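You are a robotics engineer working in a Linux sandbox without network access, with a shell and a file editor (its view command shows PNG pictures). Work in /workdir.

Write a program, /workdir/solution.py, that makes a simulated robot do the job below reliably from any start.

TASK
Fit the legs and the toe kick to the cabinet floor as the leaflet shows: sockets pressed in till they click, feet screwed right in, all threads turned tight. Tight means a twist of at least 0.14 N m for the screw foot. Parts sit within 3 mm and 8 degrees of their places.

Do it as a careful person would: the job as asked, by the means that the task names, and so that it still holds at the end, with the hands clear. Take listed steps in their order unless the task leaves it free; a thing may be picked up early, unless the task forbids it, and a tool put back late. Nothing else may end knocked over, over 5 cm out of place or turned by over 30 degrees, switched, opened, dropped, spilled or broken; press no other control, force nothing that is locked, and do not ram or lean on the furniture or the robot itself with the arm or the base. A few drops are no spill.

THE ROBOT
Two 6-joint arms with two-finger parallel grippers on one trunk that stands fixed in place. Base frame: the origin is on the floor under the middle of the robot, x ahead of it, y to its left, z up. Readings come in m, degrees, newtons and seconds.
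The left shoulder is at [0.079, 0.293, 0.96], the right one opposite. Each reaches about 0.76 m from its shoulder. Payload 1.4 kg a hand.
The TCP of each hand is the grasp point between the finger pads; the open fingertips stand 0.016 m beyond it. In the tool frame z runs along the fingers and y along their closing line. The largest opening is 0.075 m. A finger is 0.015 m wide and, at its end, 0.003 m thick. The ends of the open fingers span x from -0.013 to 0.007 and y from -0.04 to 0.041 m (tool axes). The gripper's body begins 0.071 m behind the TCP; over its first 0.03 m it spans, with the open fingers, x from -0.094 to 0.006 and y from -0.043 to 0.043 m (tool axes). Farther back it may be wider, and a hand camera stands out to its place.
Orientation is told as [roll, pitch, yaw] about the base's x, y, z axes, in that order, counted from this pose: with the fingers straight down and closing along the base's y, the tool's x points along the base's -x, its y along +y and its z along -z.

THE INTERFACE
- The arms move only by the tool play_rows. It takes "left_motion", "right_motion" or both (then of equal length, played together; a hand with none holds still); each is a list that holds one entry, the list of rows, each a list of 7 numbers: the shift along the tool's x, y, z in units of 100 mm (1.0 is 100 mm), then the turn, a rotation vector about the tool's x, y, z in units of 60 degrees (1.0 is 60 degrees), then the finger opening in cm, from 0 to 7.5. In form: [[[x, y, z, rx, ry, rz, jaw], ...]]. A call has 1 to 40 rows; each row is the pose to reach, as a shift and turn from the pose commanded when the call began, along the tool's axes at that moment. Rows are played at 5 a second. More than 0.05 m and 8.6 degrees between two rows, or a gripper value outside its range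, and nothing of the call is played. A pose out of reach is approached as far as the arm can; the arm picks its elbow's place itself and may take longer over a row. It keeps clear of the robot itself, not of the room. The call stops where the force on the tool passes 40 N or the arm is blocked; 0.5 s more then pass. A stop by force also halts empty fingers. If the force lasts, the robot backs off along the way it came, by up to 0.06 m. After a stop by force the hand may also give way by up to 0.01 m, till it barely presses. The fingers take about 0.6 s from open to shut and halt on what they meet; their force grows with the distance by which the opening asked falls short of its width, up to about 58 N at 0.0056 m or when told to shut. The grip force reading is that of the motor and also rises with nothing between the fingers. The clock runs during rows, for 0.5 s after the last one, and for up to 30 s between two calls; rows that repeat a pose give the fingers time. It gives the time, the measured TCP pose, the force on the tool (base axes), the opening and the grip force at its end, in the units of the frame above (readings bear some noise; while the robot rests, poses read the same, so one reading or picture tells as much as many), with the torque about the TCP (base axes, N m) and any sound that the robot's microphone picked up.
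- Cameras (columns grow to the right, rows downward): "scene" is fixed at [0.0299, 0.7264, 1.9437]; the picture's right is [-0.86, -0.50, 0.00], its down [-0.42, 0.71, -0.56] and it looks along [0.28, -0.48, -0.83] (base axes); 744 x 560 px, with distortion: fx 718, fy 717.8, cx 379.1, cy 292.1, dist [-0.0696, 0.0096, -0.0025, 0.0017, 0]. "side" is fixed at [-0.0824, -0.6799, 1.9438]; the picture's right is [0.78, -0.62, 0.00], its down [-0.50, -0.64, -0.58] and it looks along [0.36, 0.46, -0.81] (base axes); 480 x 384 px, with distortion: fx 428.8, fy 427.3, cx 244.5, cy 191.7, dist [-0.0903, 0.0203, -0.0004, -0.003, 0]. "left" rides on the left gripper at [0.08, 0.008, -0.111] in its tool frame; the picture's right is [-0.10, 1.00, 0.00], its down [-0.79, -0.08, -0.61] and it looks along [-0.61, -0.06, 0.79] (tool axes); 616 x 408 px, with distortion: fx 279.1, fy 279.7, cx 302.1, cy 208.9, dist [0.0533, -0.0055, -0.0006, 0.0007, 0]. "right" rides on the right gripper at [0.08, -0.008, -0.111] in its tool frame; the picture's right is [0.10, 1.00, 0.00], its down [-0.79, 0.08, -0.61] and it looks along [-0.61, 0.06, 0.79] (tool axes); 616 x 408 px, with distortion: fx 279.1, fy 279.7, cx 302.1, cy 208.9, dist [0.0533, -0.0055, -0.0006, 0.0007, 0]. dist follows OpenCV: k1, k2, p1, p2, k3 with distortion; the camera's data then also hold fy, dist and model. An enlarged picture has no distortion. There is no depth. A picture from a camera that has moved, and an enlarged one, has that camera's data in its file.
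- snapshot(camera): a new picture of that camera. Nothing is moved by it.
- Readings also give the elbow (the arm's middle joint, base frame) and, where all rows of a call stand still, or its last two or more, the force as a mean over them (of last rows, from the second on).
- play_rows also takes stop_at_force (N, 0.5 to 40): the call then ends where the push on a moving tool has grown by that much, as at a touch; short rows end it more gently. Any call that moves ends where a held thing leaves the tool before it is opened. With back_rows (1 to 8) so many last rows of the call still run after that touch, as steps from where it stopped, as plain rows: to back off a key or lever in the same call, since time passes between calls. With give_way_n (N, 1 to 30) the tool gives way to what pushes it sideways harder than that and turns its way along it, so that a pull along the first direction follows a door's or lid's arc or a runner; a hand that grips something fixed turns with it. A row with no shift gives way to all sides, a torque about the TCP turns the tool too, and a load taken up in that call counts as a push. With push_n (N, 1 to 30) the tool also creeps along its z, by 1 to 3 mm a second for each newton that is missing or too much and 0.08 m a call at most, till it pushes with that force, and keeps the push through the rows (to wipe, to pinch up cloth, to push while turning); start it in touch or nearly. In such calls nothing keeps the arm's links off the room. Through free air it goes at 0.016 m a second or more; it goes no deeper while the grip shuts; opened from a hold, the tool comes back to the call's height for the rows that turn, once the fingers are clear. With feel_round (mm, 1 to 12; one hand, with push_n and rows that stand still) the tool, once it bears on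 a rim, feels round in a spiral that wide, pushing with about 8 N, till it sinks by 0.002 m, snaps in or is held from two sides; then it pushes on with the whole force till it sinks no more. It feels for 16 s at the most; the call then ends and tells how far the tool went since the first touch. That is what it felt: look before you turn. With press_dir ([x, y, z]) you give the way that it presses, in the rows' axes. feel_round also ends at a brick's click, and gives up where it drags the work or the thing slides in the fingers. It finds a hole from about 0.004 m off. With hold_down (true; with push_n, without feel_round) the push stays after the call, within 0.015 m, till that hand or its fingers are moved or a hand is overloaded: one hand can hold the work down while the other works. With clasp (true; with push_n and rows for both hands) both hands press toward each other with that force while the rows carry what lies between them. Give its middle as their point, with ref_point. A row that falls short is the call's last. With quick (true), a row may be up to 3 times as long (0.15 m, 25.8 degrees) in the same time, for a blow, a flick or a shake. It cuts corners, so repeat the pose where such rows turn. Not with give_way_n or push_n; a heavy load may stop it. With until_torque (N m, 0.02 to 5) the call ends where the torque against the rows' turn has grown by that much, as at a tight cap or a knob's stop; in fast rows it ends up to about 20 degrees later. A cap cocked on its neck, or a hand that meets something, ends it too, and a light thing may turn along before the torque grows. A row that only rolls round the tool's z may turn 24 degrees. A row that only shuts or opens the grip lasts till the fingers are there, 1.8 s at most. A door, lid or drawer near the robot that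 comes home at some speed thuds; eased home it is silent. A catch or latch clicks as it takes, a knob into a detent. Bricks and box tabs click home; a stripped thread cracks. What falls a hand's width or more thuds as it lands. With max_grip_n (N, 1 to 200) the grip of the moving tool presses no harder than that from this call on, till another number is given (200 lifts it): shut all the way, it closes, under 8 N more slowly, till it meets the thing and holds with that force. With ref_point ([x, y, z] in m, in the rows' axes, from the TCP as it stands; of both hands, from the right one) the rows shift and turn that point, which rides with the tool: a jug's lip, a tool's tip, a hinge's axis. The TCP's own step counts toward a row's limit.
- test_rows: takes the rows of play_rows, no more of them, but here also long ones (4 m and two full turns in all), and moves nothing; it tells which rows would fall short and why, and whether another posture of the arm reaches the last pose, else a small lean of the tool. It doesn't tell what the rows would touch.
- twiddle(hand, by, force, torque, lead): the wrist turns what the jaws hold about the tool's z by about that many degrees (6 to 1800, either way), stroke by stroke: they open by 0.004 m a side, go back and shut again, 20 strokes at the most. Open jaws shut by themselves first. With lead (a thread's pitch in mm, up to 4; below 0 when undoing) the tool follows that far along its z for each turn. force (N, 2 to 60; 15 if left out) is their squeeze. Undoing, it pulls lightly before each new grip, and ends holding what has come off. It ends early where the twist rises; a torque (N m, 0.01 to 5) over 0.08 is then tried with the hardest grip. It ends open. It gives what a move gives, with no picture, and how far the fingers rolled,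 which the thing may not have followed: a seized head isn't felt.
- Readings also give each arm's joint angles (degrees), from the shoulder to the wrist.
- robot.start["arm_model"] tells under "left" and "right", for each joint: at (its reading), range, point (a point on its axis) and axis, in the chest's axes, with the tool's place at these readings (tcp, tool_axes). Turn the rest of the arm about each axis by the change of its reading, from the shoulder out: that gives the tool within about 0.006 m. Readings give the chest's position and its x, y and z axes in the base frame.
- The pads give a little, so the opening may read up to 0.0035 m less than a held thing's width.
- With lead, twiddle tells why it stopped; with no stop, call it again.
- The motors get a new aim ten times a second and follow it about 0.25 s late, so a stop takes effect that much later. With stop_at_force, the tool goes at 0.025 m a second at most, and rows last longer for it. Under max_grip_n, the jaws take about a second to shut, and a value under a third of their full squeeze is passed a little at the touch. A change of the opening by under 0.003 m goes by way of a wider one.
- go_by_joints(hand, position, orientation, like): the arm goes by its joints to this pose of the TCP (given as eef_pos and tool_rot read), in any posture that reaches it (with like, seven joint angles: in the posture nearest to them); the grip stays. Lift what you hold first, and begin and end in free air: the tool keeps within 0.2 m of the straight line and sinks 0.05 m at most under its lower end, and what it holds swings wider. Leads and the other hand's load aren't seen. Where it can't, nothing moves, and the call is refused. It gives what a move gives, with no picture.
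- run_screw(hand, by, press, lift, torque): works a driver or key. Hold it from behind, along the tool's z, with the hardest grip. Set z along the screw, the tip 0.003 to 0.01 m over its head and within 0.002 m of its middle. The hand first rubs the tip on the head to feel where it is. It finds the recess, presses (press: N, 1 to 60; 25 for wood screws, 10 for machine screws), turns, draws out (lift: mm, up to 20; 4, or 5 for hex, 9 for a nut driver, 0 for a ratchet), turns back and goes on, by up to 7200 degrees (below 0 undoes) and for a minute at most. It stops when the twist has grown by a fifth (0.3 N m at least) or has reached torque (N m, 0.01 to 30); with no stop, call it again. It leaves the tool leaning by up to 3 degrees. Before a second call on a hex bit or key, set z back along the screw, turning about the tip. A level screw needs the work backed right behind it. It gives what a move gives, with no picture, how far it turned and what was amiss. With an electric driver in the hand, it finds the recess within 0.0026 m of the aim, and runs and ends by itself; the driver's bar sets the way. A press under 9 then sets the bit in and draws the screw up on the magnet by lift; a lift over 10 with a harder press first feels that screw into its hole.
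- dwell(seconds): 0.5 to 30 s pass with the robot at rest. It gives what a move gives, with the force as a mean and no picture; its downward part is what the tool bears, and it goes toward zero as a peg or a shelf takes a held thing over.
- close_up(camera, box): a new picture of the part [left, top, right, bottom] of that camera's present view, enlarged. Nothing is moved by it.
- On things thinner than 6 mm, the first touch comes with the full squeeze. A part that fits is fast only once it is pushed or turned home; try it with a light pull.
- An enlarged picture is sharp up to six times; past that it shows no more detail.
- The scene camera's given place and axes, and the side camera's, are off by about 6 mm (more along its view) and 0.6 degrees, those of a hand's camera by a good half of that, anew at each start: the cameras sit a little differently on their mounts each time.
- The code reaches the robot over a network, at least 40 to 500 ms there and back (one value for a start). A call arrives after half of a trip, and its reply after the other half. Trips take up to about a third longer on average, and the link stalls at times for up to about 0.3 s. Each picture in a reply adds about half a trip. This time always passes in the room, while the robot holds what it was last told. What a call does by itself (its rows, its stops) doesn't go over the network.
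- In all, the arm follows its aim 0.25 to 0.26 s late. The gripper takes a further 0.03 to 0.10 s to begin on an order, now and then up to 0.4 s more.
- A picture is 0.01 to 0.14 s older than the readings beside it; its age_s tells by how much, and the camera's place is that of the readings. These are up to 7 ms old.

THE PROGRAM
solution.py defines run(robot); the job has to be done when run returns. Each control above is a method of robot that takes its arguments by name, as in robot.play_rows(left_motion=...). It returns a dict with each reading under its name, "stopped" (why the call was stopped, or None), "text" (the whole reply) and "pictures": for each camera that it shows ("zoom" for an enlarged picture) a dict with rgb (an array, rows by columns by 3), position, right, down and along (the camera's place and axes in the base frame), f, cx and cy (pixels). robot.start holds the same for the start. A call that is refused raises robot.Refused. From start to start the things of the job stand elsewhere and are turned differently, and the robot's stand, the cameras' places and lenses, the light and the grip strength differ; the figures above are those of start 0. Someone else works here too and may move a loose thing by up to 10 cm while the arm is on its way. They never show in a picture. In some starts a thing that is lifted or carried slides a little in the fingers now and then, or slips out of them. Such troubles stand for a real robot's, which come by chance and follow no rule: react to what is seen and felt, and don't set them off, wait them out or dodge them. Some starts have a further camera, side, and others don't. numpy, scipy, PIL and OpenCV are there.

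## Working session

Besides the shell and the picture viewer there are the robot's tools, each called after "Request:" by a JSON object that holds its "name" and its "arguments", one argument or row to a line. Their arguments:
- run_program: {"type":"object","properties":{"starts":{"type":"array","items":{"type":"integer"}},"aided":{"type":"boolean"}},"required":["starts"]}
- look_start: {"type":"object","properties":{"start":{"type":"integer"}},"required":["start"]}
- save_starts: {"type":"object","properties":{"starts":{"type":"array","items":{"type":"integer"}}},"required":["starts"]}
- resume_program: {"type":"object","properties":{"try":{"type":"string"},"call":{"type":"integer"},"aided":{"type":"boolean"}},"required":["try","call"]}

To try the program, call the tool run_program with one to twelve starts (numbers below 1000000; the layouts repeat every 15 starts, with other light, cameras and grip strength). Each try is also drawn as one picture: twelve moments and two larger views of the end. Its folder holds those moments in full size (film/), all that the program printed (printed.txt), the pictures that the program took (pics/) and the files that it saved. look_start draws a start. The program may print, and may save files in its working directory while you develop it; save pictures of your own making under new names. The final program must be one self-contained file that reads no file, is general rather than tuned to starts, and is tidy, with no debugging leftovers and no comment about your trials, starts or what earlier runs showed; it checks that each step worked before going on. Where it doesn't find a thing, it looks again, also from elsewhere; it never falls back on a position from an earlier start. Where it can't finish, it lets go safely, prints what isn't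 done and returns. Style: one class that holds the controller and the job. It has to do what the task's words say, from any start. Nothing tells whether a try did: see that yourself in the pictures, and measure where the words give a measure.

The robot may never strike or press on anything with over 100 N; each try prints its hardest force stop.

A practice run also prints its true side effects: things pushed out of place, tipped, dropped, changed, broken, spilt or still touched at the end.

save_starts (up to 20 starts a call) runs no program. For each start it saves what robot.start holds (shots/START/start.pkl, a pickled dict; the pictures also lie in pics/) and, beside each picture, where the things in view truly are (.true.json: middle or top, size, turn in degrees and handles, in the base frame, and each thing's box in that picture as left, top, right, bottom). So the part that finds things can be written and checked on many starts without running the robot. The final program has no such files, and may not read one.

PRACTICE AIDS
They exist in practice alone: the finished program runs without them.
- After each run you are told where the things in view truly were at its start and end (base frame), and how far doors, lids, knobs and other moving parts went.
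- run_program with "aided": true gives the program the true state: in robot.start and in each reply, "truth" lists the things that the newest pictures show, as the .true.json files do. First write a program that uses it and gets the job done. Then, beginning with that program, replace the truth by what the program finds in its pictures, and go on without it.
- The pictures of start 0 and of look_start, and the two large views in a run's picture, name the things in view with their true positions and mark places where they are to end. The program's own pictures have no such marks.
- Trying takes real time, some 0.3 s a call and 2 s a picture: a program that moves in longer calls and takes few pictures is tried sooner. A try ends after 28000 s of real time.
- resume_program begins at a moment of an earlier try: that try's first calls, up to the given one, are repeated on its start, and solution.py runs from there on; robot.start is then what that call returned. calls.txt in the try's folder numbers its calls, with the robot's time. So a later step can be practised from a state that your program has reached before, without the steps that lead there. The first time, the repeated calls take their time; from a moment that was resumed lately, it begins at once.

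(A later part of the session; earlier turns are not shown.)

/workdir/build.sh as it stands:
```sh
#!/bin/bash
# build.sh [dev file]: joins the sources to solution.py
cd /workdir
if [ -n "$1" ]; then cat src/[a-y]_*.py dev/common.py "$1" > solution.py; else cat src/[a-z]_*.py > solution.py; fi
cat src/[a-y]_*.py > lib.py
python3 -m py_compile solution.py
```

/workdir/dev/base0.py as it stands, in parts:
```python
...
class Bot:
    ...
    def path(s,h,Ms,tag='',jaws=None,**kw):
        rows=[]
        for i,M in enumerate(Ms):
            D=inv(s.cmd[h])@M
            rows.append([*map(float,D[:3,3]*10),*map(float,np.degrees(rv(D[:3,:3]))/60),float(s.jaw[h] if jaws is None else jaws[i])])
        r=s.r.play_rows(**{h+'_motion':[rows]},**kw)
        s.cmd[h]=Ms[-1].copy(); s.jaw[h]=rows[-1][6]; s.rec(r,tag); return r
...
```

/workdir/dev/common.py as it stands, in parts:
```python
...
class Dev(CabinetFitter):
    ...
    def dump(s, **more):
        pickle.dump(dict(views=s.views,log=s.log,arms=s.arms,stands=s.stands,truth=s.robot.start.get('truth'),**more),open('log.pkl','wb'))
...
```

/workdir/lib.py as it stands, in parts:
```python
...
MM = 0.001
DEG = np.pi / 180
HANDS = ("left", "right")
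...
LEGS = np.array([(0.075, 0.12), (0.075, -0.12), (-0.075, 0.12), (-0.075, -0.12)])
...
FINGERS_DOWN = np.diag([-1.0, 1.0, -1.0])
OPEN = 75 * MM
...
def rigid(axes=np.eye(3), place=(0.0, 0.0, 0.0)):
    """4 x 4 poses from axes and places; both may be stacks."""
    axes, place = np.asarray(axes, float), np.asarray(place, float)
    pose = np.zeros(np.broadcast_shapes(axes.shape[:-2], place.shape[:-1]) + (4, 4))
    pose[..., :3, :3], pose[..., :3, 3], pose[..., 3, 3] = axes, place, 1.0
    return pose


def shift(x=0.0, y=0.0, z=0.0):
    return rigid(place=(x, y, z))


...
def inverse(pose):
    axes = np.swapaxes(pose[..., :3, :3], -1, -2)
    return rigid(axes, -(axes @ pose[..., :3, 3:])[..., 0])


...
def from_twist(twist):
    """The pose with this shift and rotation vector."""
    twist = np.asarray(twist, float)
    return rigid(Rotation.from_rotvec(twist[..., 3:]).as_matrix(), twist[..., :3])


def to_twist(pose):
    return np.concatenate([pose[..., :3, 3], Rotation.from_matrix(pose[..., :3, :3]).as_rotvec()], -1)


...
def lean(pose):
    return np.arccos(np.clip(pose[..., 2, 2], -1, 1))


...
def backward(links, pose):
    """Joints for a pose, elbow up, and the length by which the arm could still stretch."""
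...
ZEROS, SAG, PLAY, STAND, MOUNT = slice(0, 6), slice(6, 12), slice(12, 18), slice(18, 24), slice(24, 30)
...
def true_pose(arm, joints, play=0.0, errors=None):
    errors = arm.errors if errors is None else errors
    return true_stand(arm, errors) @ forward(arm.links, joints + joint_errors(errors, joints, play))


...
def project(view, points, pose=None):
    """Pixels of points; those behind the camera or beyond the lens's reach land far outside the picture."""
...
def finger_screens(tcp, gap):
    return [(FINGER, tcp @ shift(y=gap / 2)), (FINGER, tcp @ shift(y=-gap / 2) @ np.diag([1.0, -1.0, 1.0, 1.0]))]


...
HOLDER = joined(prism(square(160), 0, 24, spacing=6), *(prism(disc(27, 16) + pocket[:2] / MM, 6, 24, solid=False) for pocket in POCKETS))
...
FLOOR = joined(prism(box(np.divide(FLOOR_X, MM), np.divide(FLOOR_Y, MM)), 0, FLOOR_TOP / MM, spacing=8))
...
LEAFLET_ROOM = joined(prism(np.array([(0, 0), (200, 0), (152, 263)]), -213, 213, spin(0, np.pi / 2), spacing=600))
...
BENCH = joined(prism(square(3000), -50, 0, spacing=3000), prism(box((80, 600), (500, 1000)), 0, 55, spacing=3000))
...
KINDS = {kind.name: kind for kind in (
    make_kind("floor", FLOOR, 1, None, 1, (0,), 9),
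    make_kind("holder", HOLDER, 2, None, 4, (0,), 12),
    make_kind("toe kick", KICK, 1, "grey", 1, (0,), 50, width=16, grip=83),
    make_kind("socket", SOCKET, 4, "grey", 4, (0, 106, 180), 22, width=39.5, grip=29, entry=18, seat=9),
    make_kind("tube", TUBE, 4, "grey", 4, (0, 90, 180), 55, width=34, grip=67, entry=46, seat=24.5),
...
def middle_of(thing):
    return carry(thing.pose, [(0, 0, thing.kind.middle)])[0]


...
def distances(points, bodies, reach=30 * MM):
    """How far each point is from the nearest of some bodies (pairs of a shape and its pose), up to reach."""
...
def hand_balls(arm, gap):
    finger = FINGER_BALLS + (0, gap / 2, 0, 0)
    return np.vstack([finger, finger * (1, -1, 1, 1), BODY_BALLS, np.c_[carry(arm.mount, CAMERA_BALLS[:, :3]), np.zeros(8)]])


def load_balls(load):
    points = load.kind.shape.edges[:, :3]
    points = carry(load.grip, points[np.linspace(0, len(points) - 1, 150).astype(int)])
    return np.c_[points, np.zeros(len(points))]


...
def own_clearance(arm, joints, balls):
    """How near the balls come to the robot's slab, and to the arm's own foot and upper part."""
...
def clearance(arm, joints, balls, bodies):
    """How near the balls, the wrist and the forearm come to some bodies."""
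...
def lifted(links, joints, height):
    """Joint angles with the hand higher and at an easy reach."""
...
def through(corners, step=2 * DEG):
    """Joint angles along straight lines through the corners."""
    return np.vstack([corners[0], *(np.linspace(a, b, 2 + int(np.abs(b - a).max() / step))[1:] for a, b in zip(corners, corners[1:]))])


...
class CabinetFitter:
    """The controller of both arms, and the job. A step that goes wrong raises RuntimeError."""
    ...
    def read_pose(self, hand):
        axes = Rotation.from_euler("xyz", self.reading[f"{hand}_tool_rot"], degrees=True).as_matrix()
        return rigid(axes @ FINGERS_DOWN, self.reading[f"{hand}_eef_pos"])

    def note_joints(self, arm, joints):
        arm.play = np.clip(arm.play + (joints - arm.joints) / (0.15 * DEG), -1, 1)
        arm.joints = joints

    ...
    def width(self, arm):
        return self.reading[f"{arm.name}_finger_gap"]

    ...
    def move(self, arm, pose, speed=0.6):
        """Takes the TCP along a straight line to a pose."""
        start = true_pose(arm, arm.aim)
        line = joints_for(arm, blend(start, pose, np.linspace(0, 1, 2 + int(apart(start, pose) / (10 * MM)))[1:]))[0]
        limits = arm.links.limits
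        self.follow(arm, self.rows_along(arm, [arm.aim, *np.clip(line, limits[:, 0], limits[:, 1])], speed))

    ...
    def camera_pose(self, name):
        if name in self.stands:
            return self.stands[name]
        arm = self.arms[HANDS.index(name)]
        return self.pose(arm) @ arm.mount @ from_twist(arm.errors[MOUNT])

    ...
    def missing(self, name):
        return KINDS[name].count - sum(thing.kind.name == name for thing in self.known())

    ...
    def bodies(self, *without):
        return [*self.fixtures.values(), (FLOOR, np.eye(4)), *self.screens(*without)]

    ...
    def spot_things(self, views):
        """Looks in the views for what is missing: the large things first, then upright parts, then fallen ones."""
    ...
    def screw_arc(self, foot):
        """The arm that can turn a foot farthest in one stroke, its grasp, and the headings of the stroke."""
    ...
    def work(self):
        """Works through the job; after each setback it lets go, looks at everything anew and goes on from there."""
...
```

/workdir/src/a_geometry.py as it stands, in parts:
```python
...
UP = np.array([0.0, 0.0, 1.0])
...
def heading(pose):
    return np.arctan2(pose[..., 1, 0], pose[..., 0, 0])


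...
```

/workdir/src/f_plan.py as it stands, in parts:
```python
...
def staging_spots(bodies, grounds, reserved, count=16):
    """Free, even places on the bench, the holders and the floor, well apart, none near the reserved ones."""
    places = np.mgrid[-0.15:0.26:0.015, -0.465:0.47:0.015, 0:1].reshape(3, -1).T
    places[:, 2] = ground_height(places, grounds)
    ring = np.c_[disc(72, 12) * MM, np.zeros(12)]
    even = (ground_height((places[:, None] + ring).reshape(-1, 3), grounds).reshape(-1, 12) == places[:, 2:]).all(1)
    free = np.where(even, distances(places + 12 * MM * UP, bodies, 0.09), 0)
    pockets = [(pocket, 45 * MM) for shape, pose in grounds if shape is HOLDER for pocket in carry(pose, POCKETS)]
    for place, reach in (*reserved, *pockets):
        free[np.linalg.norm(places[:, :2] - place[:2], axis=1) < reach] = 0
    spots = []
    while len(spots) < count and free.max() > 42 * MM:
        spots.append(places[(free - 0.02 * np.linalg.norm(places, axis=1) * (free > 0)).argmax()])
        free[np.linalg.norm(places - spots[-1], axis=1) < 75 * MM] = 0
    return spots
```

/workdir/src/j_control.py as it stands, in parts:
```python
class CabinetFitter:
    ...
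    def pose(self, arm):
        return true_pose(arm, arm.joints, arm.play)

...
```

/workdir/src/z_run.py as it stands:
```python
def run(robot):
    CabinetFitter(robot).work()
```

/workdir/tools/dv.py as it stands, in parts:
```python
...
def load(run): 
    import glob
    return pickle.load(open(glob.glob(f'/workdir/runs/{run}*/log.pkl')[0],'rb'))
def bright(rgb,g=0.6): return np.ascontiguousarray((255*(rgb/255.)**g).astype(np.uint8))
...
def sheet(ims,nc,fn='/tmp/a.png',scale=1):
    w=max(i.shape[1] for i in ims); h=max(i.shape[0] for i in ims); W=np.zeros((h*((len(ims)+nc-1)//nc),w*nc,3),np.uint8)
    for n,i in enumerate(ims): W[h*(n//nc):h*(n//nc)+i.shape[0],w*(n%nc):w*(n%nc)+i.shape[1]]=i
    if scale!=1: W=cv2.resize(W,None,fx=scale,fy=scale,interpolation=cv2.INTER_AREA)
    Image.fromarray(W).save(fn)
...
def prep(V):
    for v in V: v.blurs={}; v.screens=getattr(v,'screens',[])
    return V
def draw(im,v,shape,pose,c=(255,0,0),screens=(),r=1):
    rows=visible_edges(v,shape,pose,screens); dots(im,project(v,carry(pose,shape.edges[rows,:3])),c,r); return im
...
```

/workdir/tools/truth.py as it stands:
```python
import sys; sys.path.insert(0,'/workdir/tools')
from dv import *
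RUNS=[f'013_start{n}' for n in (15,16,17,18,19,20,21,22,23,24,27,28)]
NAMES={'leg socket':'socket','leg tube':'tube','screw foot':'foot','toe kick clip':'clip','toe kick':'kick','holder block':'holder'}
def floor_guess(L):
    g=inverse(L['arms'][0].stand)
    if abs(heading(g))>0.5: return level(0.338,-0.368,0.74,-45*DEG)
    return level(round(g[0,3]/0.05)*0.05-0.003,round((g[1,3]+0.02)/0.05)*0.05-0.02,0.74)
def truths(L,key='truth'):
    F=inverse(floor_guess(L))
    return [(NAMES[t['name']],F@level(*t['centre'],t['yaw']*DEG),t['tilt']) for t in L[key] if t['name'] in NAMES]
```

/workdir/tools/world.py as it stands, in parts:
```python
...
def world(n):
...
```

```bash
cd /workdir && sed -i 's/^FLOOR_X = .*/FLOOR_X = (-0.1552, 0.1248)/' src/a_geometry.py && ./build.sh && cat > /tmp/t1.py <<'E'
import sys; sys.path.insert(0,'/workdir/tools')
from truth import *
L=load(RUNS[0]); print(L.keys()); 
for v in L['views']: print(v.tag, v.hand, getattr(v,'name',None), v.rgb.shape, v.focal.round(), v.pose[:3,3].round(3))
print(L['truth'][:3]); print(vars(L['arms'][0]).keys())
E
python3 /tmp/t1.py; ls runs | tail -30; ls shots; du -sh runs; df -h /workdir | tail -1
```

```text
dict_keys(['views', 'log', 'arms', 'stands', 'truth'])
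None None scene (560, 744, 3) [723. 723.] [0.018 0.75  1.921]
None None side (384, 480, 3) [436. 434.] [ 1.129 -0.559  1.921]
None None scene (564, 744, 3) [1914. 1914.] [-0.426  0.782  1.181]
None None side (384, 480, 3) [1292. 1292.] [ 0.688 -0.545  1.181]
tile None scene (564, 744, 3) [1184. 1184.] [-0.436  0.779  1.182]
tile None scene (564, 744, 3) [1598. 1598.] [-0.436  0.779  1.182]
tile None scene (564, 744, 3) [1404. 1404.] [-0.436  0.779  1.182]
tile None side (384, 480, 3) [931. 931.] [ 0.684 -0.537  1.177]
tile None side (384, 480, 3) [712. 712.] [ 0.684 -0.537  1.177]
tile None side (384, 480, 3) [800. 800.] [ 0.684 -0.537  1.177]
None namespace(joints=array([-0.6964,  0.7085,  1.0266,  1.4081,  0.0006, -0.005 ]), play=array([-0.8899,  0.6245,  1.    ,  1.    ,  0.0838, -0.7765]), gap=0.075) left (408, 616, 3) [279. 280.] [-0.121  0.129  0.312]
None namespace(joints=array([-0.7037,  0.8862,  0.8054,  1.3915,  0.0002,  1.0781]), play=array([-1.    ,  0.3479,  0.1134, -1.    , -0.0336,  1.    ]), gap=0.075) left (408, 616, 3) [279. 280.] [0.032 0.131 0.282]
None namespace(joints=array([-0.5166,  0.2862,  1.6788,  0.8322,  0.2438,  0.6334]), play=array([ 0.9239, -1.    ,  1.    , -1.    ,  0.8313, -0.7363]), gap=0.075) left (408, 616, 3) [279. 280.] [-0.078  0.229  0.264]
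None namespace(joints=array([-0.7152, -0.1347,  2.3181,  0.2464, -0.01  , -0.0638]), play=array([-0.6732, -0.8106,  0.481 , -0.0622, -1.    , -0.5367]), gap=0.075) left (408, 616, 3) [279. 280.] [-0.216  0.196  0.21 ]
None namespace(joints=array([-0.9135,  0.2935,  1.6499,  0.841 , -0.254 , -0.7471]), play=array([-0.3127,  0.3578, -0.6043,  1.    , -0.4105, -0.5072]), gap=0.075) left (408, 616, 3) [279. 280.] [-0.238  0.055  0.267]
None namespace(joints=array([-0.7184,  0.8999,  0.7757,  1.3886, -0.0074, -1.1982]), play=array([ 0.6801, -0.5522,  1.    , -0.6693,  1.    , -1.    ]), gap=0.075) left (408, 616, 3) [279. 280.] [-0.13  -0.036  0.281]
None namespace(joints=array([-0.7082,  0.8635,  0.9209,  1.1633, -0.026 , -0.2368]), play=array([ 1.    , -1.    ,  1.    , -1.    , -0.8394,  1.    ]), gap=0.075) left (408, 616, 3) [279. 280.] [-0.1    0.071  0.248]
survey namespace(joints=array([-0.3419,  0.8365,  0.5644,  1.3235, -0.0008, -0.0417]), play=array([ 1.    , -0.5628, -1.    ,  1.    ,  1.    ,  1.    ]), gap=0.075) left (408, 616, 3) [279. 280.] [-0.014  0.203  0.329]
survey namespace(joints=array([ 0.0892,  0.5869,  1.0332,  1.1261,  0.0064, -0.026 ]), play=array([ 1.    , -0.5593,  0.4714, -0.4597,  1.    ,  1.    ]), gap=0.075) left (408, 616, 3) [279. 280.] [-0.036  0.364  0.324]
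survey namespace(joints=array([ 0.1534,  0.5035,  1.147 ,  1.3481,  0.0004, -0.0227]), play=array([ 1.    , -1.    ,  1.    ,  0.1088, -0.9143,  1.    ]), gap=0.075) left (408, 616, 3) [279. 280.] [-0.094  0.377  0.35 ]
survey namespace(joints=array([ 0.0652, -0.1667,  2.0313,  1.1446,  0.001 , -0.017 ]), play=array([-0.587 , -1.    ,  1.    , -1.    , -0.6639,  1.    ]), gap=0.075) left (408, 616, 3) [279. 280.] [-0.259  0.343  0.326]
None namespace(joints=array([ 0.6317,  0.7385,  0.9632,  1.4329, -0.0024,  0.0049]), play=array([ 0.7052,  1.    , -1.    ,  0.9518, -0.579 ,  1.    ]), gap=0.075) right (408, 616, 3) [279. 280.] [-0.131 -0.085  0.306]
None namespace(joints=array([ 0.6118,  0.8101,  0.9778,  1.4147, -0.0063,  1.1109]), play=array([-1.    ,  1.    ,  1.    , -0.9813, -1.    ,  0.588 ]), gap=0.075) right (408, 616, 3) [279. 280.] [-0.136  0.04   0.278]
None namespace(joints=array([0.8   , 0.3065, 1.6768, 0.9364, 0.2288, 0.6604]), play=array([ 1.    , -1.    ,  0.8519, -1.    ,  1.    , -0.9942]), gap=0.075) right (408, 616, 3) [279. 280.] [-0.24  -0.032  0.262]
None namespace(joints=array([ 0.5937, -0.1255,  2.3322,  0.3429, -0.0218, -0.0314]), play=array([-0.4987, -1.    ,  1.    , -0.9176, -0.2748, -0.4998]), gap=0.075) right (408, 616, 3) [279. 280.] [-0.232 -0.174  0.209]
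None namespace(joints=array([ 0.3888,  0.3098,  1.6726,  0.9371, -0.2733, -0.7242]), play=array([-0.8627,  1.    , -0.8845,  0.6154, -1.    , -0.7045]), gap=0.075) right (408, 616, 3) [279. 280.] [-0.094 -0.225  0.262]
None namespace(joints=array([ 0.5921,  0.7871,  1.007 ,  1.4109, -0.0164, -1.1699]), play=array([ 1.    ,  0.3455,  0.4396,  0.4517,  1.    , -1.    ]), gap=0.075) right (408, 616, 3) [279. 280.] [ 0.004 -0.141  0.281]
None namespace(joints=array([ 0.5971,  0.8704,  0.9228,  1.2858, -0.0376, -0.2084]), play=array([ 1.    ,  0.8942, -0.6455, -0.9778, -0.7261,  0.952 ]), gap=0.075) right (408, 616, 3) [279. 280.] [-0.08  -0.094  0.251]
survey namespace(joints=array([ 0.2576,  0.5834,  1.0697,  1.1334, -0.0237, -0.0327]), play=array([-0.6307, -0.8119,  0.436 , -0.5125,  1.    ,  0.9679]), gap=0.075) right (408, 616, 3) [279. 280.] [-0.058 -0.196  0.314]
survey namespace(joints=array([-0.1418,  0.7735,  0.7088,  1.3788, -0.0079, -0.0104]), play=array([-0.7684,  0.728 , -1.    ,  0.7856,  1.    ,  1.    ]), gap=0.075) right (408, 616, 3) [279. 280.] [-0.036 -0.338  0.33 ]
survey namespace(joints=array([-0.2176,  0.4719,  1.209 ,  1.3691, -0.0076, -0.0013]), play=array([-0.5954, -1.    ,  1.    , -1.    ,  0.8564,  1.    ]), gap=0.075) right (408, 616, 3) [279. 280.] [-0.122 -0.348  0.344]
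survey namespace(joints=array([-0.2373, -0.0775,  1.8538,  1.3499, -0.039 , -0.3945]), play=array([-1.    , -1.    ,  1.    , -0.9918, -1.    , -1.    ]), gap=0.075) right (408, 616, 3) [279. 280.] [-0.268 -0.365  0.353]
[{'name': 'leg tube', 'centre': [0.417, 0.432, 0.785], 'size': [0.034, 0.034, 0.091], 'yaw': -178.0, 'tilt': 0, 'foot_top_z': [0.74, 0.831]}, {'name': 'leg tube', 'centre': [0.335, 0.312, 0.785], 'size': [0.034, 0.034, 0.091], 'yaw': 158.0, 'tilt': 0, 'foot_top_z': [0.74, 0.831]}, {'name': 'leg tube', 'centre': [0.5, 0.156, 0.775], 'size': [0.034, 0.034, 0.091], 'yaw': 9.0, 'tilt': 88, 'foot_top_z': [0.749, 0.8]}]
dict_keys(['name', 'links', 'stand', 'errors', 'sightings', 'mount', 'joints', 'aim', 'play', 'gap', 'load'])
002_start0
003_start8
004_start3
004_start7
004_start8
005_start3
006_start4
007_start3
007_start4
008_start10
009_start10
010_start10
010_start4
011_start10
012_start10
013_start15
013_start16
013_start17
013_start18
013_start19
013_start20
013_start21
013_start22
013_start23
013_start24
013_start27
013_start28
014_start0
014_start1
014_start2
0
1
10
11
12
13
14
2
3
4
5
6
7
8
9
1.1G	runs
/dev/vda        252G  2.6G   79G   4% /
```

```bash
cd /workdir && cat > tools/survey_test.py <<'E'
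import sys,time; sys.path.insert(0,'/workdir/tools')
from truth import *
import lib
def one(run,only=None):
    L=load(run); n=int(run.split('start')[1])%15
    f=CabinetFitter(SimpleNamespace(start=pickle.load(open(f'/workdir/shots/{n}/start.pkl','rb'))))
    V=prep(L['views']); tiles=[v for v in V if v.tag=='tile']; hands=[v for v in V if v.tag=='survey']
    if only: tiles=tiles[:3]
    for v in hands: v.screens=finger_screens(v.tcp,OPEN)
    t=time.process_time()
    spread = np.r_[np.array([8, 15, 1]) * MM, np.array([0.1, 0.5, 0.4]) * DEG]
    f.spot_things(tiles); t1=time.process_time()-t; m1={k:f.missing(k) for k in KINDS if k!='floor' and f.missing(k)}
    used=0
    for v in hands:
        if any(f.missing(k) for k in KINDS if k!='floor'): f.spot_things([v]); used+=1
    m2={k:f.missing(k) for k in KINDS if k!='floor' and f.missing(k)}
    T=truths(L); bad=[]
    for th in f.loose:
        nm={'toe kick':'kick'}.get(th.kind.name,th.kind.name); mid=middle_of(th)
        c=[(np.linalg.norm(P[:2,3]-mid[:2]),tilt) for k,P,tilt in T if k==nm]
        d,tilt=min(c) if c else (9,0)
        if d>0.018 or abs(lean(th.pose)/DEG-tilt)>8 or tilt>5: bad.append((nm,mid.round(3),round(d*1000),round(lean(th.pose)/DEG),tilt))
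    print(run,n,'tiles %.0fs'%t1,m1,'hands',used,m2,'%.0fs'%(time.process_time()-t),bad,flush=True)
    if not only: pickle.dump(dict(things=[(t.kind.name,t.pose) for t in f.loose],arms=L['arms']),open(f'/workdir/tools/found{n}.pkl','wb'))
if __name__=='__main__':
    only=len(sys.argv)>2
    for r in RUNS[int(sys.argv[1])::2]: one(r,only)
E
export OMP_NUM_THREADS=1 OPENBLAS_NUM_THREADS=1; (python3 tools/survey_test.py 0 > /tmp/s0.txt 2>&1 &  python3 tools/survey_test.py 1 > /tmp/s1.txt 2>&1; wait); cat /tmp/s0.txt /tmp/s1.txt
```

```text
013_start15 0 tiles 30s {} hands 0 {} 30s [('holder', array([ 0.025, -0.284,  0.012]), 594, 0, 0), ('tube', array([0.054, 0.167, 0.034]), 9, 90, 88)]
013_start17 2 tiles 14s {} hands 0 {} 14s [('holder', array([0.027, 0.311, 0.012]), 9000, 0, 0), ('kick', array([ 0.217, -0.032,  0.05 ]), 18, 0, 0), ('holder', array([ 0.027, -0.31 ,  0.012]), 9000, 0, 0)]
013_start19 4 tiles 49s {} hands 0 {} 49s [('holder', array([ 0.027, -0.311,  0.011]), 621, 0, 0), ('foot', array([-0.094, -0.323,  0.026]), 11, 61, 60)]
013_start21 6 tiles 29s {} hands 0 {} 29s [('holder', array([ 0.027, -0.311,  0.012]), 615, 0, 0), ('tube', array([0.152, 0.459, 0.018]), 7, 91, 90)]
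013_start23 8 tiles 36s {} hands 0 {} 36s [('holder', array([0.028, 0.31 , 0.011]), 599, 0, 0), ('foot', array([ 0.151, -0.31 ,  0.024]), 10, 62, 60)]
013_start27 12 tiles 31s {} hands 0 {} 31s [('holder', array([ 0.024, -0.282,  0.012]), 592, 0, 0)]
013_start16 1 tiles 26s {} hands 0 {} 26s [('holder', array([ 0.033, -0.279,  0.013]), 589, 0, 0)]
013_start18 3 tiles 38s {} hands 0 {} 38s [('holder', array([ 0.049, -0.285,  0.013]), 567, 0, 0), ('tube', array([0.298, 0.208, 0.017]), 8, 91, 90), ('tube', array([0.175, 0.271, 0.017]), 9, 90, 89)]
013_start20 5 tiles 45s {'tube': 1} hands 4 {} 56s [('holder', array([0.027, 0.31 , 0.011]), 606, 0, 0)]
013_start22 7 tiles 109s {} hands 0 {} 109s [('holder', array([0.027, 0.31 , 0.012]), 619, 0, 0), ('foot', array([ 0.147, -0.317,  0.026]), 12, 61, 60)]
013_start24 9 tiles 10s {} hands 0 {} 10s [('holder', array([ 0.027, -0.31 ,  0.012]), 616, 0, 0)]
013_start28 13 tiles 34s {} hands 0 {} 34s [('holder', array([-0.005,  0.315,  0.012]), 626, 0, 0), ('tube', array([0.033, 0.181, 0.016]), 11, 89, 89)]
```

```bash
cd /workdir && cat > /tmp/t2.py <<'E'
import sys; sys.path.insert(0,'/workdir/tools')
from truth import *
ims=[]
for r in ('013_start15','013_start16','013_start18','013_start28'):
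    L=load(r); n=int(r.split('start')[1])%15; V=prep(L['views']); tiles=[v for v in V if v.tag=='tile']
    F=pickle.load(open(f'/workdir/tools/found{n}.pkl','rb'))
    print([(k,P[:3,3].round(3),round(heading(P)/DEG)) for k,P,t in truths(L) if k=='holder'],[(P[:3,3].round(3),round(heading(P)/DEG)) for k,P in F['things'] if k=='holder'])
    side=1 if n==13 else -1
    v=min(tiles[:3],key=lambda v:np.linalg.norm(project(v,np.array([[0.025,side*0.31,0]]))-v.size/2)); im=bright(v.rgb)
    for k,P in F['things']: draw(im,v,KINDS[k].shape,P,r=0.6)
    ims.append(im)
sheet(ims,2)
E
python3 /tmp/t2.py
```

```text
[('holder', array([0.028, 0.31 , 0.012]), -90)] [(array([ 0.028,  0.31 , -0.001]), 0), (array([ 0.025, -0.284,  0.   ]), 7)]
[('holder', array([0.028, 0.31 , 0.012]), -90)] [(array([ 0.027,  0.311, -0.   ]), 0), (array([ 0.033, -0.279,  0.001]), -2)]
[('holder', array([0.036, 0.282, 0.012]), -87)] [(array([ 0.035,  0.282, -0.001]), 3), (array([ 0.049, -0.285,  0.001]), 5)]
[('holder', array([ 0.028, -0.31 ,  0.012]), -90)] [(array([-0.005,  0.315,  0.   ]), 0), (array([ 0.027, -0.31 ,  0.001]), 0)]
```

View /tmp/a.png

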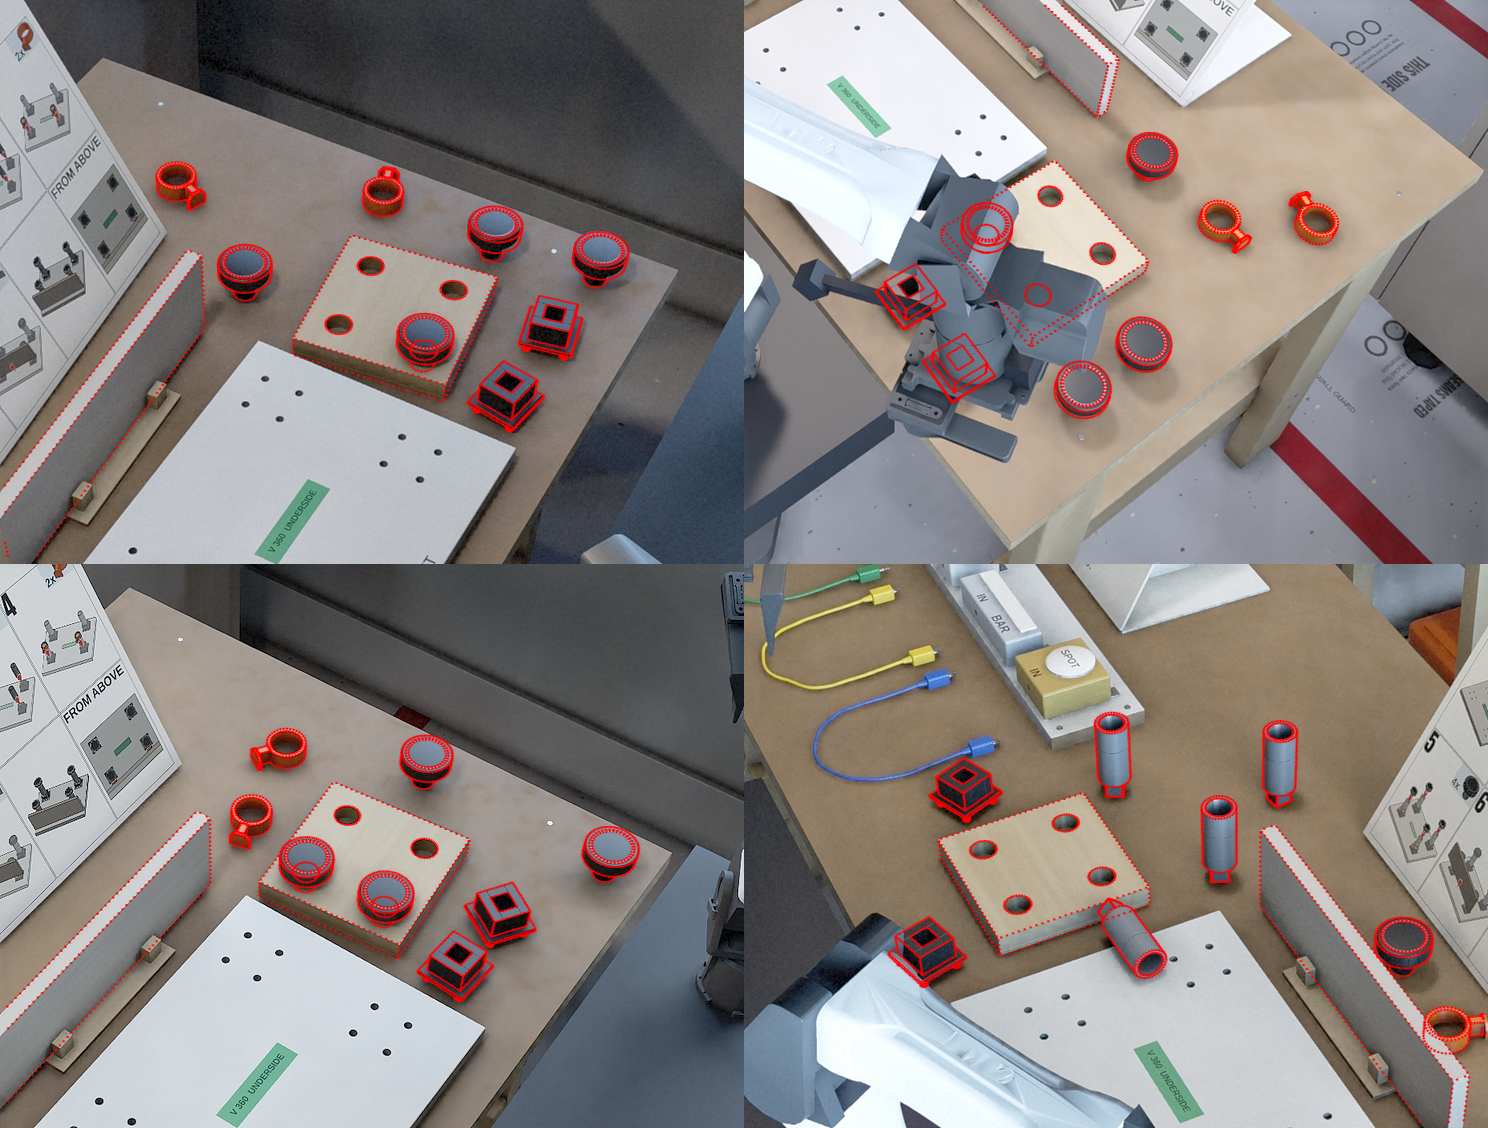

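```bash
cd /workdir && cat > tools/mock.py <<'E'
"""Runs the planner through a layout with perfect sight and touch.  mock.py N [arm shift mm] [leaflet x]"""
import sys,time,os,traceback; sys.path.insert(0,'/workdir/tools')
from world import *
import lib
class Refused(Exception): pass
def perfect(views,shape,guess,spread,screens=(),starts=4): return SimpleNamespace(pose=guess.copy(),score=0.9,count=999,merit=0.9)
lib.fit_shape=perfect
class Mock(CabinetFitter):
    def __init__(s,n,dx=None,leaf=0.29,verbose=False):
        start=pickle.load(open(f'/workdir/shots/{n}/start.pkl','rb')); super().__init__(SimpleNamespace(start=start,Refused=Refused))
        s.reading=dict(start); s.reading['stopped']=None; s.cmd={h:s.read_pose(h) for h in HANDS}; s.n=n; s.leaf=leaf; s.dx=dx; s.next_width=0; s.verbose=verbose
        s.calls=s.pics=0; s.trace=[]; s.turned=0; s.worst=(1,None); s.truth=None; s.where=''
    def call(s,control,**a):
        s.calls+=1; s.reading['time_s']+=0.8
        for arm in s.arms:
            h=arm.name
            if control=='go_by_joints' and a['hand']==h:
                s.cmd[h]=rigid(Rotation.from_euler('xyz',a['orientation'],degrees=True).as_matrix()@FINGERS_DOWN,a['position'])
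            elif f'{h}_motion' in a:
                rows=np.array(a[f'{h}_motion'][0]); s.reading['time_s']+=0.2*len(rows)
                P=s.cmd[h]@from_twist(np.c_[rows[:,:3]/10,rows[:,3:6]*60*DEG]); st=to_twist(inverse(np.vstack([[s.cmd[h]],P[:-1]]))@P); k=3 if a.get('quick') else 1
                assert np.linalg.norm(st[:,:3],axis=1).max()<0.05*k and np.linalg.norm(st[:,3:],axis=1).max()<8.6*DEG*k and 0<=rows[:,6].min() and rows[:,6].max()<=7.5,(st,rows)
                s.cmd[h]=P[-1]; s.reading[f'{h}_finger_gap']=max(rows[-1,6]/100,s.next_width*(rows[-1,6]==0))
                q,stretch=backward(arm.links,P); room=min((q-arm.links.limits[:,0]).min(),(arm.links.limits[:,1]-q).min())
                if room<-1*DEG or stretch.min()<-0.001: s.note('LIMIT %s %.0f %.0f'%(s.where,room/DEG,stretch.min()*1000))
                own=own_clearance(arm,q,hand_balls(arm,s.width(arm))).min()
                if own<0: s.note('SELF %s %.0f'%(s.where,own*1000))
                if arm.load: 
                    own=own_clearance(arm,q,load_balls(arm.load)).min()
                    if own<0: s.note('LOADSELF %s %.0f'%(s.where,own*1000))
                if s.truth:
                    c=clearance(arm,q,hand_balls(arm,max(s.width(arm),0)),s.bodies(*s.ignore)).min()
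                    if c<-0.001 and s.where not in('bear',): s.note('HIT %s %.0f'%(s.where,c*1000))
            s.reading[f'{h}_eef_pos']=s.cmd[h][:3,3]; s.reading[f'{h}_tool_rot']=Rotation.from_matrix(s.cmd[h][:3,:3]@FINGERS_DOWN).as_euler('xyz',degrees=True)
            s.note_joints(arm,backward(arm.links,s.read_pose(h))[0])
    ignore=()
    def note(s,t):
        if not s.trace or s.trace[-1].split()[:2]!=t.split()[:2]:
            s.trace.append(t)
            if s.verbose: print('  %.0f cpu %.0f'%(s.reading['time_s'],time.process_time()),t,flush=True)
    def leaning(s,*a,**k): return np.zeros(6)
    def photo(s,name,points=None,margin=0.15):
        s.pics+=1; s.reading['time_s']+=0.4; return SimpleNamespace(pose=s.camera_pose(name),name=name)
    def find_floor(s):
        fn=f'/workdir/tools/found{s.n}.pkl'
        if os.path.exists(fn):
            F=pickle.load(open(fn,'rb')); s.things0=[SimpleNamespace(kind=KINDS[k],pose=P) for k,P in F['things']]
            for arm,old in zip(s.arms,F['arms']):
                arm.stand=old.stand
                if s.dx is None: arm.errors=old.errors
        else:
            f,s.things0=world(s.n)
            for arm,old in zip(s.arms,f.arms): arm.stand=old.stand
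        if s.dx is not None:
            for arm in s.arms: arm.errors[STAND.start]=s.dx*MM
        s.stands={k:s.arms[0].stand@v for k,v in s.stands.items()}
    def find_leaflet(s): s.fixtures['leaflet']=(LEAFLET_ROOM,shift(s.leaf))
    def sight_holes(s,arm): s.photo(arm.name); arm.sightings.append(0)
    def follow_floor(s): pass
    def check_open_legs(s,views): pass
    def spot_things(s,views):
        if not s.truth: s.truth=True; s.loose=s.things0
    def close_on(s,arm,thing,hand,width):
        s.next_width=width; s.ignore=(thing,); s.where='close'
        z=-hand[:3,2]; s.note('%s%s(%.0f,%.0f)p%.0f'%(arm.name[0].upper(),thing.kind.name,*(middle_of(thing)[:2]*1000),np.arccos(z[2])/DEG))
        super().close_on(arm,thing,hand,width); s.ignore=(); s.where=''
    def set_down(s,arm,prospects):
        super().set_down(arm,prospects); s.note('down(%.0f,%.0f)t%.0f'%(*(middle_of(s.loose[-1])[:2]*1000),lean(s.loose[-1].pose)/DEG))
    def release(s,arm,rise):
        s.ignore=tuple(s.loose[-1:]); s.where='release'; super().release(arm,rise); s.ignore=(); s.where=''
    def bear(s,*a): s.where='bear'; super().bear(*a); s.where=''
    def feel_in(s,arm,entry):
        s.reading['time_s']+=14; s.move(arm,shift(z=arm.load.kind.seat-arm.load.kind.entry)@entry@inverse(arm.load.grip))
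        s.note('leg%d p%.0f'%(np.linalg.norm(LEGS-entry[:2,3],axis=1).argmin(),np.arccos(-s.pose(arm)[2,2])/DEG)); return True
    def screw(s,leg):
        foot=s.fitted['foot',leg]; arm,grasp,yaws=s.screw_arc(foot); s.stroke=yaws[0]-yaws[-1]; s.turned=0; s.ignore=(foot,); s.where='screw'
        s.note('screw%s %.0f p%.0f'%(arm.name[0].upper(),s.stroke/DEG,np.arccos(-grasp[2,2])/DEG)); super().screw(leg); s.ignore=(); s.where=''
    def see_foot(s,arm,foot,sideways): s.photo(arm.name); return foot.pose[2,3]
    def grip_foot(s,arm,force):
        s.next_width=0.054; super().grip_foot(arm,force); s.turned+=s.stroke; s.reading[arm.name+'_torque']=[0,0,0.3*(s.turned>6*np.pi)]
    def tighten(s,arm,path): s.reading['time_s']+=6; return True
if __name__=='__main__':
    dx=None if len(sys.argv)<3 or sys.argv[2]=='own' else float(sys.argv[2]); leaf=float(sys.argv[3]) if len(sys.argv)>3 else 0.29
    lib.MOST_SETBACKS=3
    for n in map(int,sys.argv[1].split(',')):
        t=time.process_time(); m=Mock(n,dx,leaf,verbose=',' not in sys.argv[1])
        try: m.work()
        except Exception: traceback.print_exc()
        print('==',n,'sim %.0f cpu %.0f calls %d pics %d'%(m.reading['time_s'],time.process_time()-t,m.calls,m.pics),' '.join(m.trace) if not m.verbose else '',flush=True)
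E
export OMP_NUM_THREADS=1 OPENBLAS_NUM_THREADS=1; timeout 550 python3 tools/mock.py 2
```

```text
Setback: there is no free spot on the bench.
Setback: there is no free spot on the bench.
Setback: there is no free spot on the bench.
Setback: there is no free spot on the bench.
Not done: 4 x socket, 4 x tube, 2 x clip, 4 x foot, 4 x screwing a foot tight, the toe kick.
== 2 sim 83 cpu 1 calls 28 pics 38 
```

```bash
cd /workdir && python3 - <<'E'
import re
p='src/f_plan.py'; s=open(p).read()
s=s.replace("""    free = np.where(even, distances(places + 12 * MM * UP, bodies, 0.09), 0)
""","""    standing = [(shape, pose) for shape, pose in bodies if all(shape is not ground for ground in (BENCH, FLOOR, HOLDER))]
    free = np.where(even, distances(places + 12 * MM * UP, standing, 0.09), 0)
""")
open(p,'w').write(s)
E
./build.sh; export OMP_NUM_THREADS=1 OPENBLAS_NUM_THREADS=1; timeout 550 python3 tools/mock.py 2
```

```text
  77 cpu 1 Rsocket(-117,-355)p5
  104 cpu 1 leg0 p5
  114 cpu 2 Rsocket(-159,-271)p10
  142 cpu 2 leg1 p10
  152 cpu 2 Rsocket(-112,254)p15
  179 cpu 2 leg3 p15
  191 cpu 3 Lsocket(13,474)p0
  220 cpu 3 leg2 p0
  229 cpu 4 Ltube(-145,327)p20
  255 cpu 4 leg0 p20
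  264 cpu 5 Ltube(253,207)p50
  291 cpu 5 leg1 p50
  302 cpu 6 Ltube(131,470)p20
  328 cpu 7 leg2 p20
  338 cpu 8 Ltube(285,285)p40
  366 cpu 8 leg3 p40
  381 cpu 9 Rclip(-96,-439)p0
  412 cpu 9 leg2 p0
  425 cpu 10 Rclip(211,-283)p15
  452 cpu 10 leg3 p15
  463 cpu 12 Rfoot(41,-436)p0
  489 cpu 12 leg1 p0
  493 cpu 12 screwR 180 p0
  585 cpu 13 Rfoot(186,-391)p20
  613 cpu 13 leg0 p20
  617 cpu 13 screwR 180 p10
  712 cpu 15 Rfoot(-73,-265)p5
  737 cpu 15 leg3 p5
  742 cpu 15 screwR 180 p0
  833 cpu 17 Rfoot(73,-355)p0
  861 cpu 17 leg2 p0
  866 cpu 17 screwL 180 p0
  971 cpu 17 Rtoe kick(217,-32)p21
Setback: there is no clear way for the right arm.
Setback: there is no clear way for the right arm.
Setback: the toe kick isn't to be seen standing.
Setback: the toe kick isn't to be seen standing.
Not done: the toe kick.
== 2 sim 1068 cpu 18 calls 372 pics 113 
```

```bash
cd /workdir && cat > /tmp/t3.py <<'E'
import sys; sys.path.insert(0,'/workdir/tools')
from mock import *
import lib
old=lib.find_route
def fr(arm,start,end,balls,bodies):
    r=old(arm,start,end,balls,bodies)
    if r is None:
        print('start',(start/DEG).round(),'end',(end/DEG).round())
        for a,b in((0.1,0.1),(0.15,0.15),(0.2,0.2)):
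            path=through([start,lifted(arm.links,start,a),lifted(arm.links,end,b),end],4*DEG)
            print(a,b,(true_pose(arm,path)[:,:3,3]*1000).round()[::3].T)
            print((clearance(arm,path,balls,bodies)*1000).round(),(own_clearance(arm,path,balls)*1000).round())
        sys.exit()
    return r
lib.find_route=fr
Mock(2).work()
E
export OMP_NUM_THREADS=1 OPENBLAS_NUM_THREADS=1; python3 /tmp/t3.py
```

```text
start [ 15.  61.  35.  64. -16. -61.] end [ 43.  -7. 133.  35. -15. -42.]
0.1 0.1 [[ 208.  180.  143.   97.   46.   -8.  -63. -102. -117. -135.]
 [ -32.  -39.  -32.    1.   25.   39.   44.   37.   23.    5.]
 [ 132.  194.  237.  246.  251.  250.  243.  223.  185.  148.]]
[18. 30. 30. 30. 30. 30. 26. 15. 18. 21. 23. 24. 25. 26. 27. 25. 23. 21. 18. 14. 10. -2. -1. -0.  2.  6.  9.  9. 16.] [30. 30. 30. 30. 30. 30. 30. 30. 30. 30. 30. 30. 30. 30. 30. 30. 30. 30. 30. 30. 30. 30. 30. 30. 30. 30. 30. 30. 30.]
0.15 0.15 [[ 208.  172.  123.   74.   19.  -40.  -99. -103. -112. -125. -142.]
 [ -32.  -41.  -53.  -11.   19.   37.   43.   37.   28.   15.   -2.]
 [ 132.  212.  283.  292.  296.  294.  285.  248.  210.  173.  136.]]
[18. 30. 30. 30. 30. 30. 30. 30. 30. 30. 30. 30. 30. 30. 30. 30. 30. 30. 30. 30. 30. 23. 11.  0.  0.  2.  5.  9. 11. 10. 16.] [30. 30. 30. 30. 30. 30. 30. 30. 30. 30. 30. 30. 30. 30. 30. 30. 30. 30. 30. 30. 30. 30. 30. 30. 30. 30. 30. 30. 30. 30. 30.]
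0.2 0.2 [[ 208.  173.  124.   65.   -2.  -74.  -97.  -99. -105. -116. -130.]
 [ -32.  -40.  -53.  -42.    8.   38.   44.   42.   35.   25.   10.]
 [ 132.  216.  290.  336.  340.  338.  312.  276.  238.  199.  161.]]
[18. 30. 30. 30. 30. 30. 30. 30. 30. 30. 30. 30. 30. 30. 30. 30. 30. 30. 30. 30. 30. 30. 30. 25. 13. -0.  1.  1.  4.  9. 11. 10. 16.] [30. 30. 30. 30. 30. 30. 30. 30. 30. 30. 30. 30. 30. 30. 30. 30. 30. 30. 30. 30. 30. 30. 30. 30. 30. 30. 30. 30. 30. 30. 30. 30. 30.]
```

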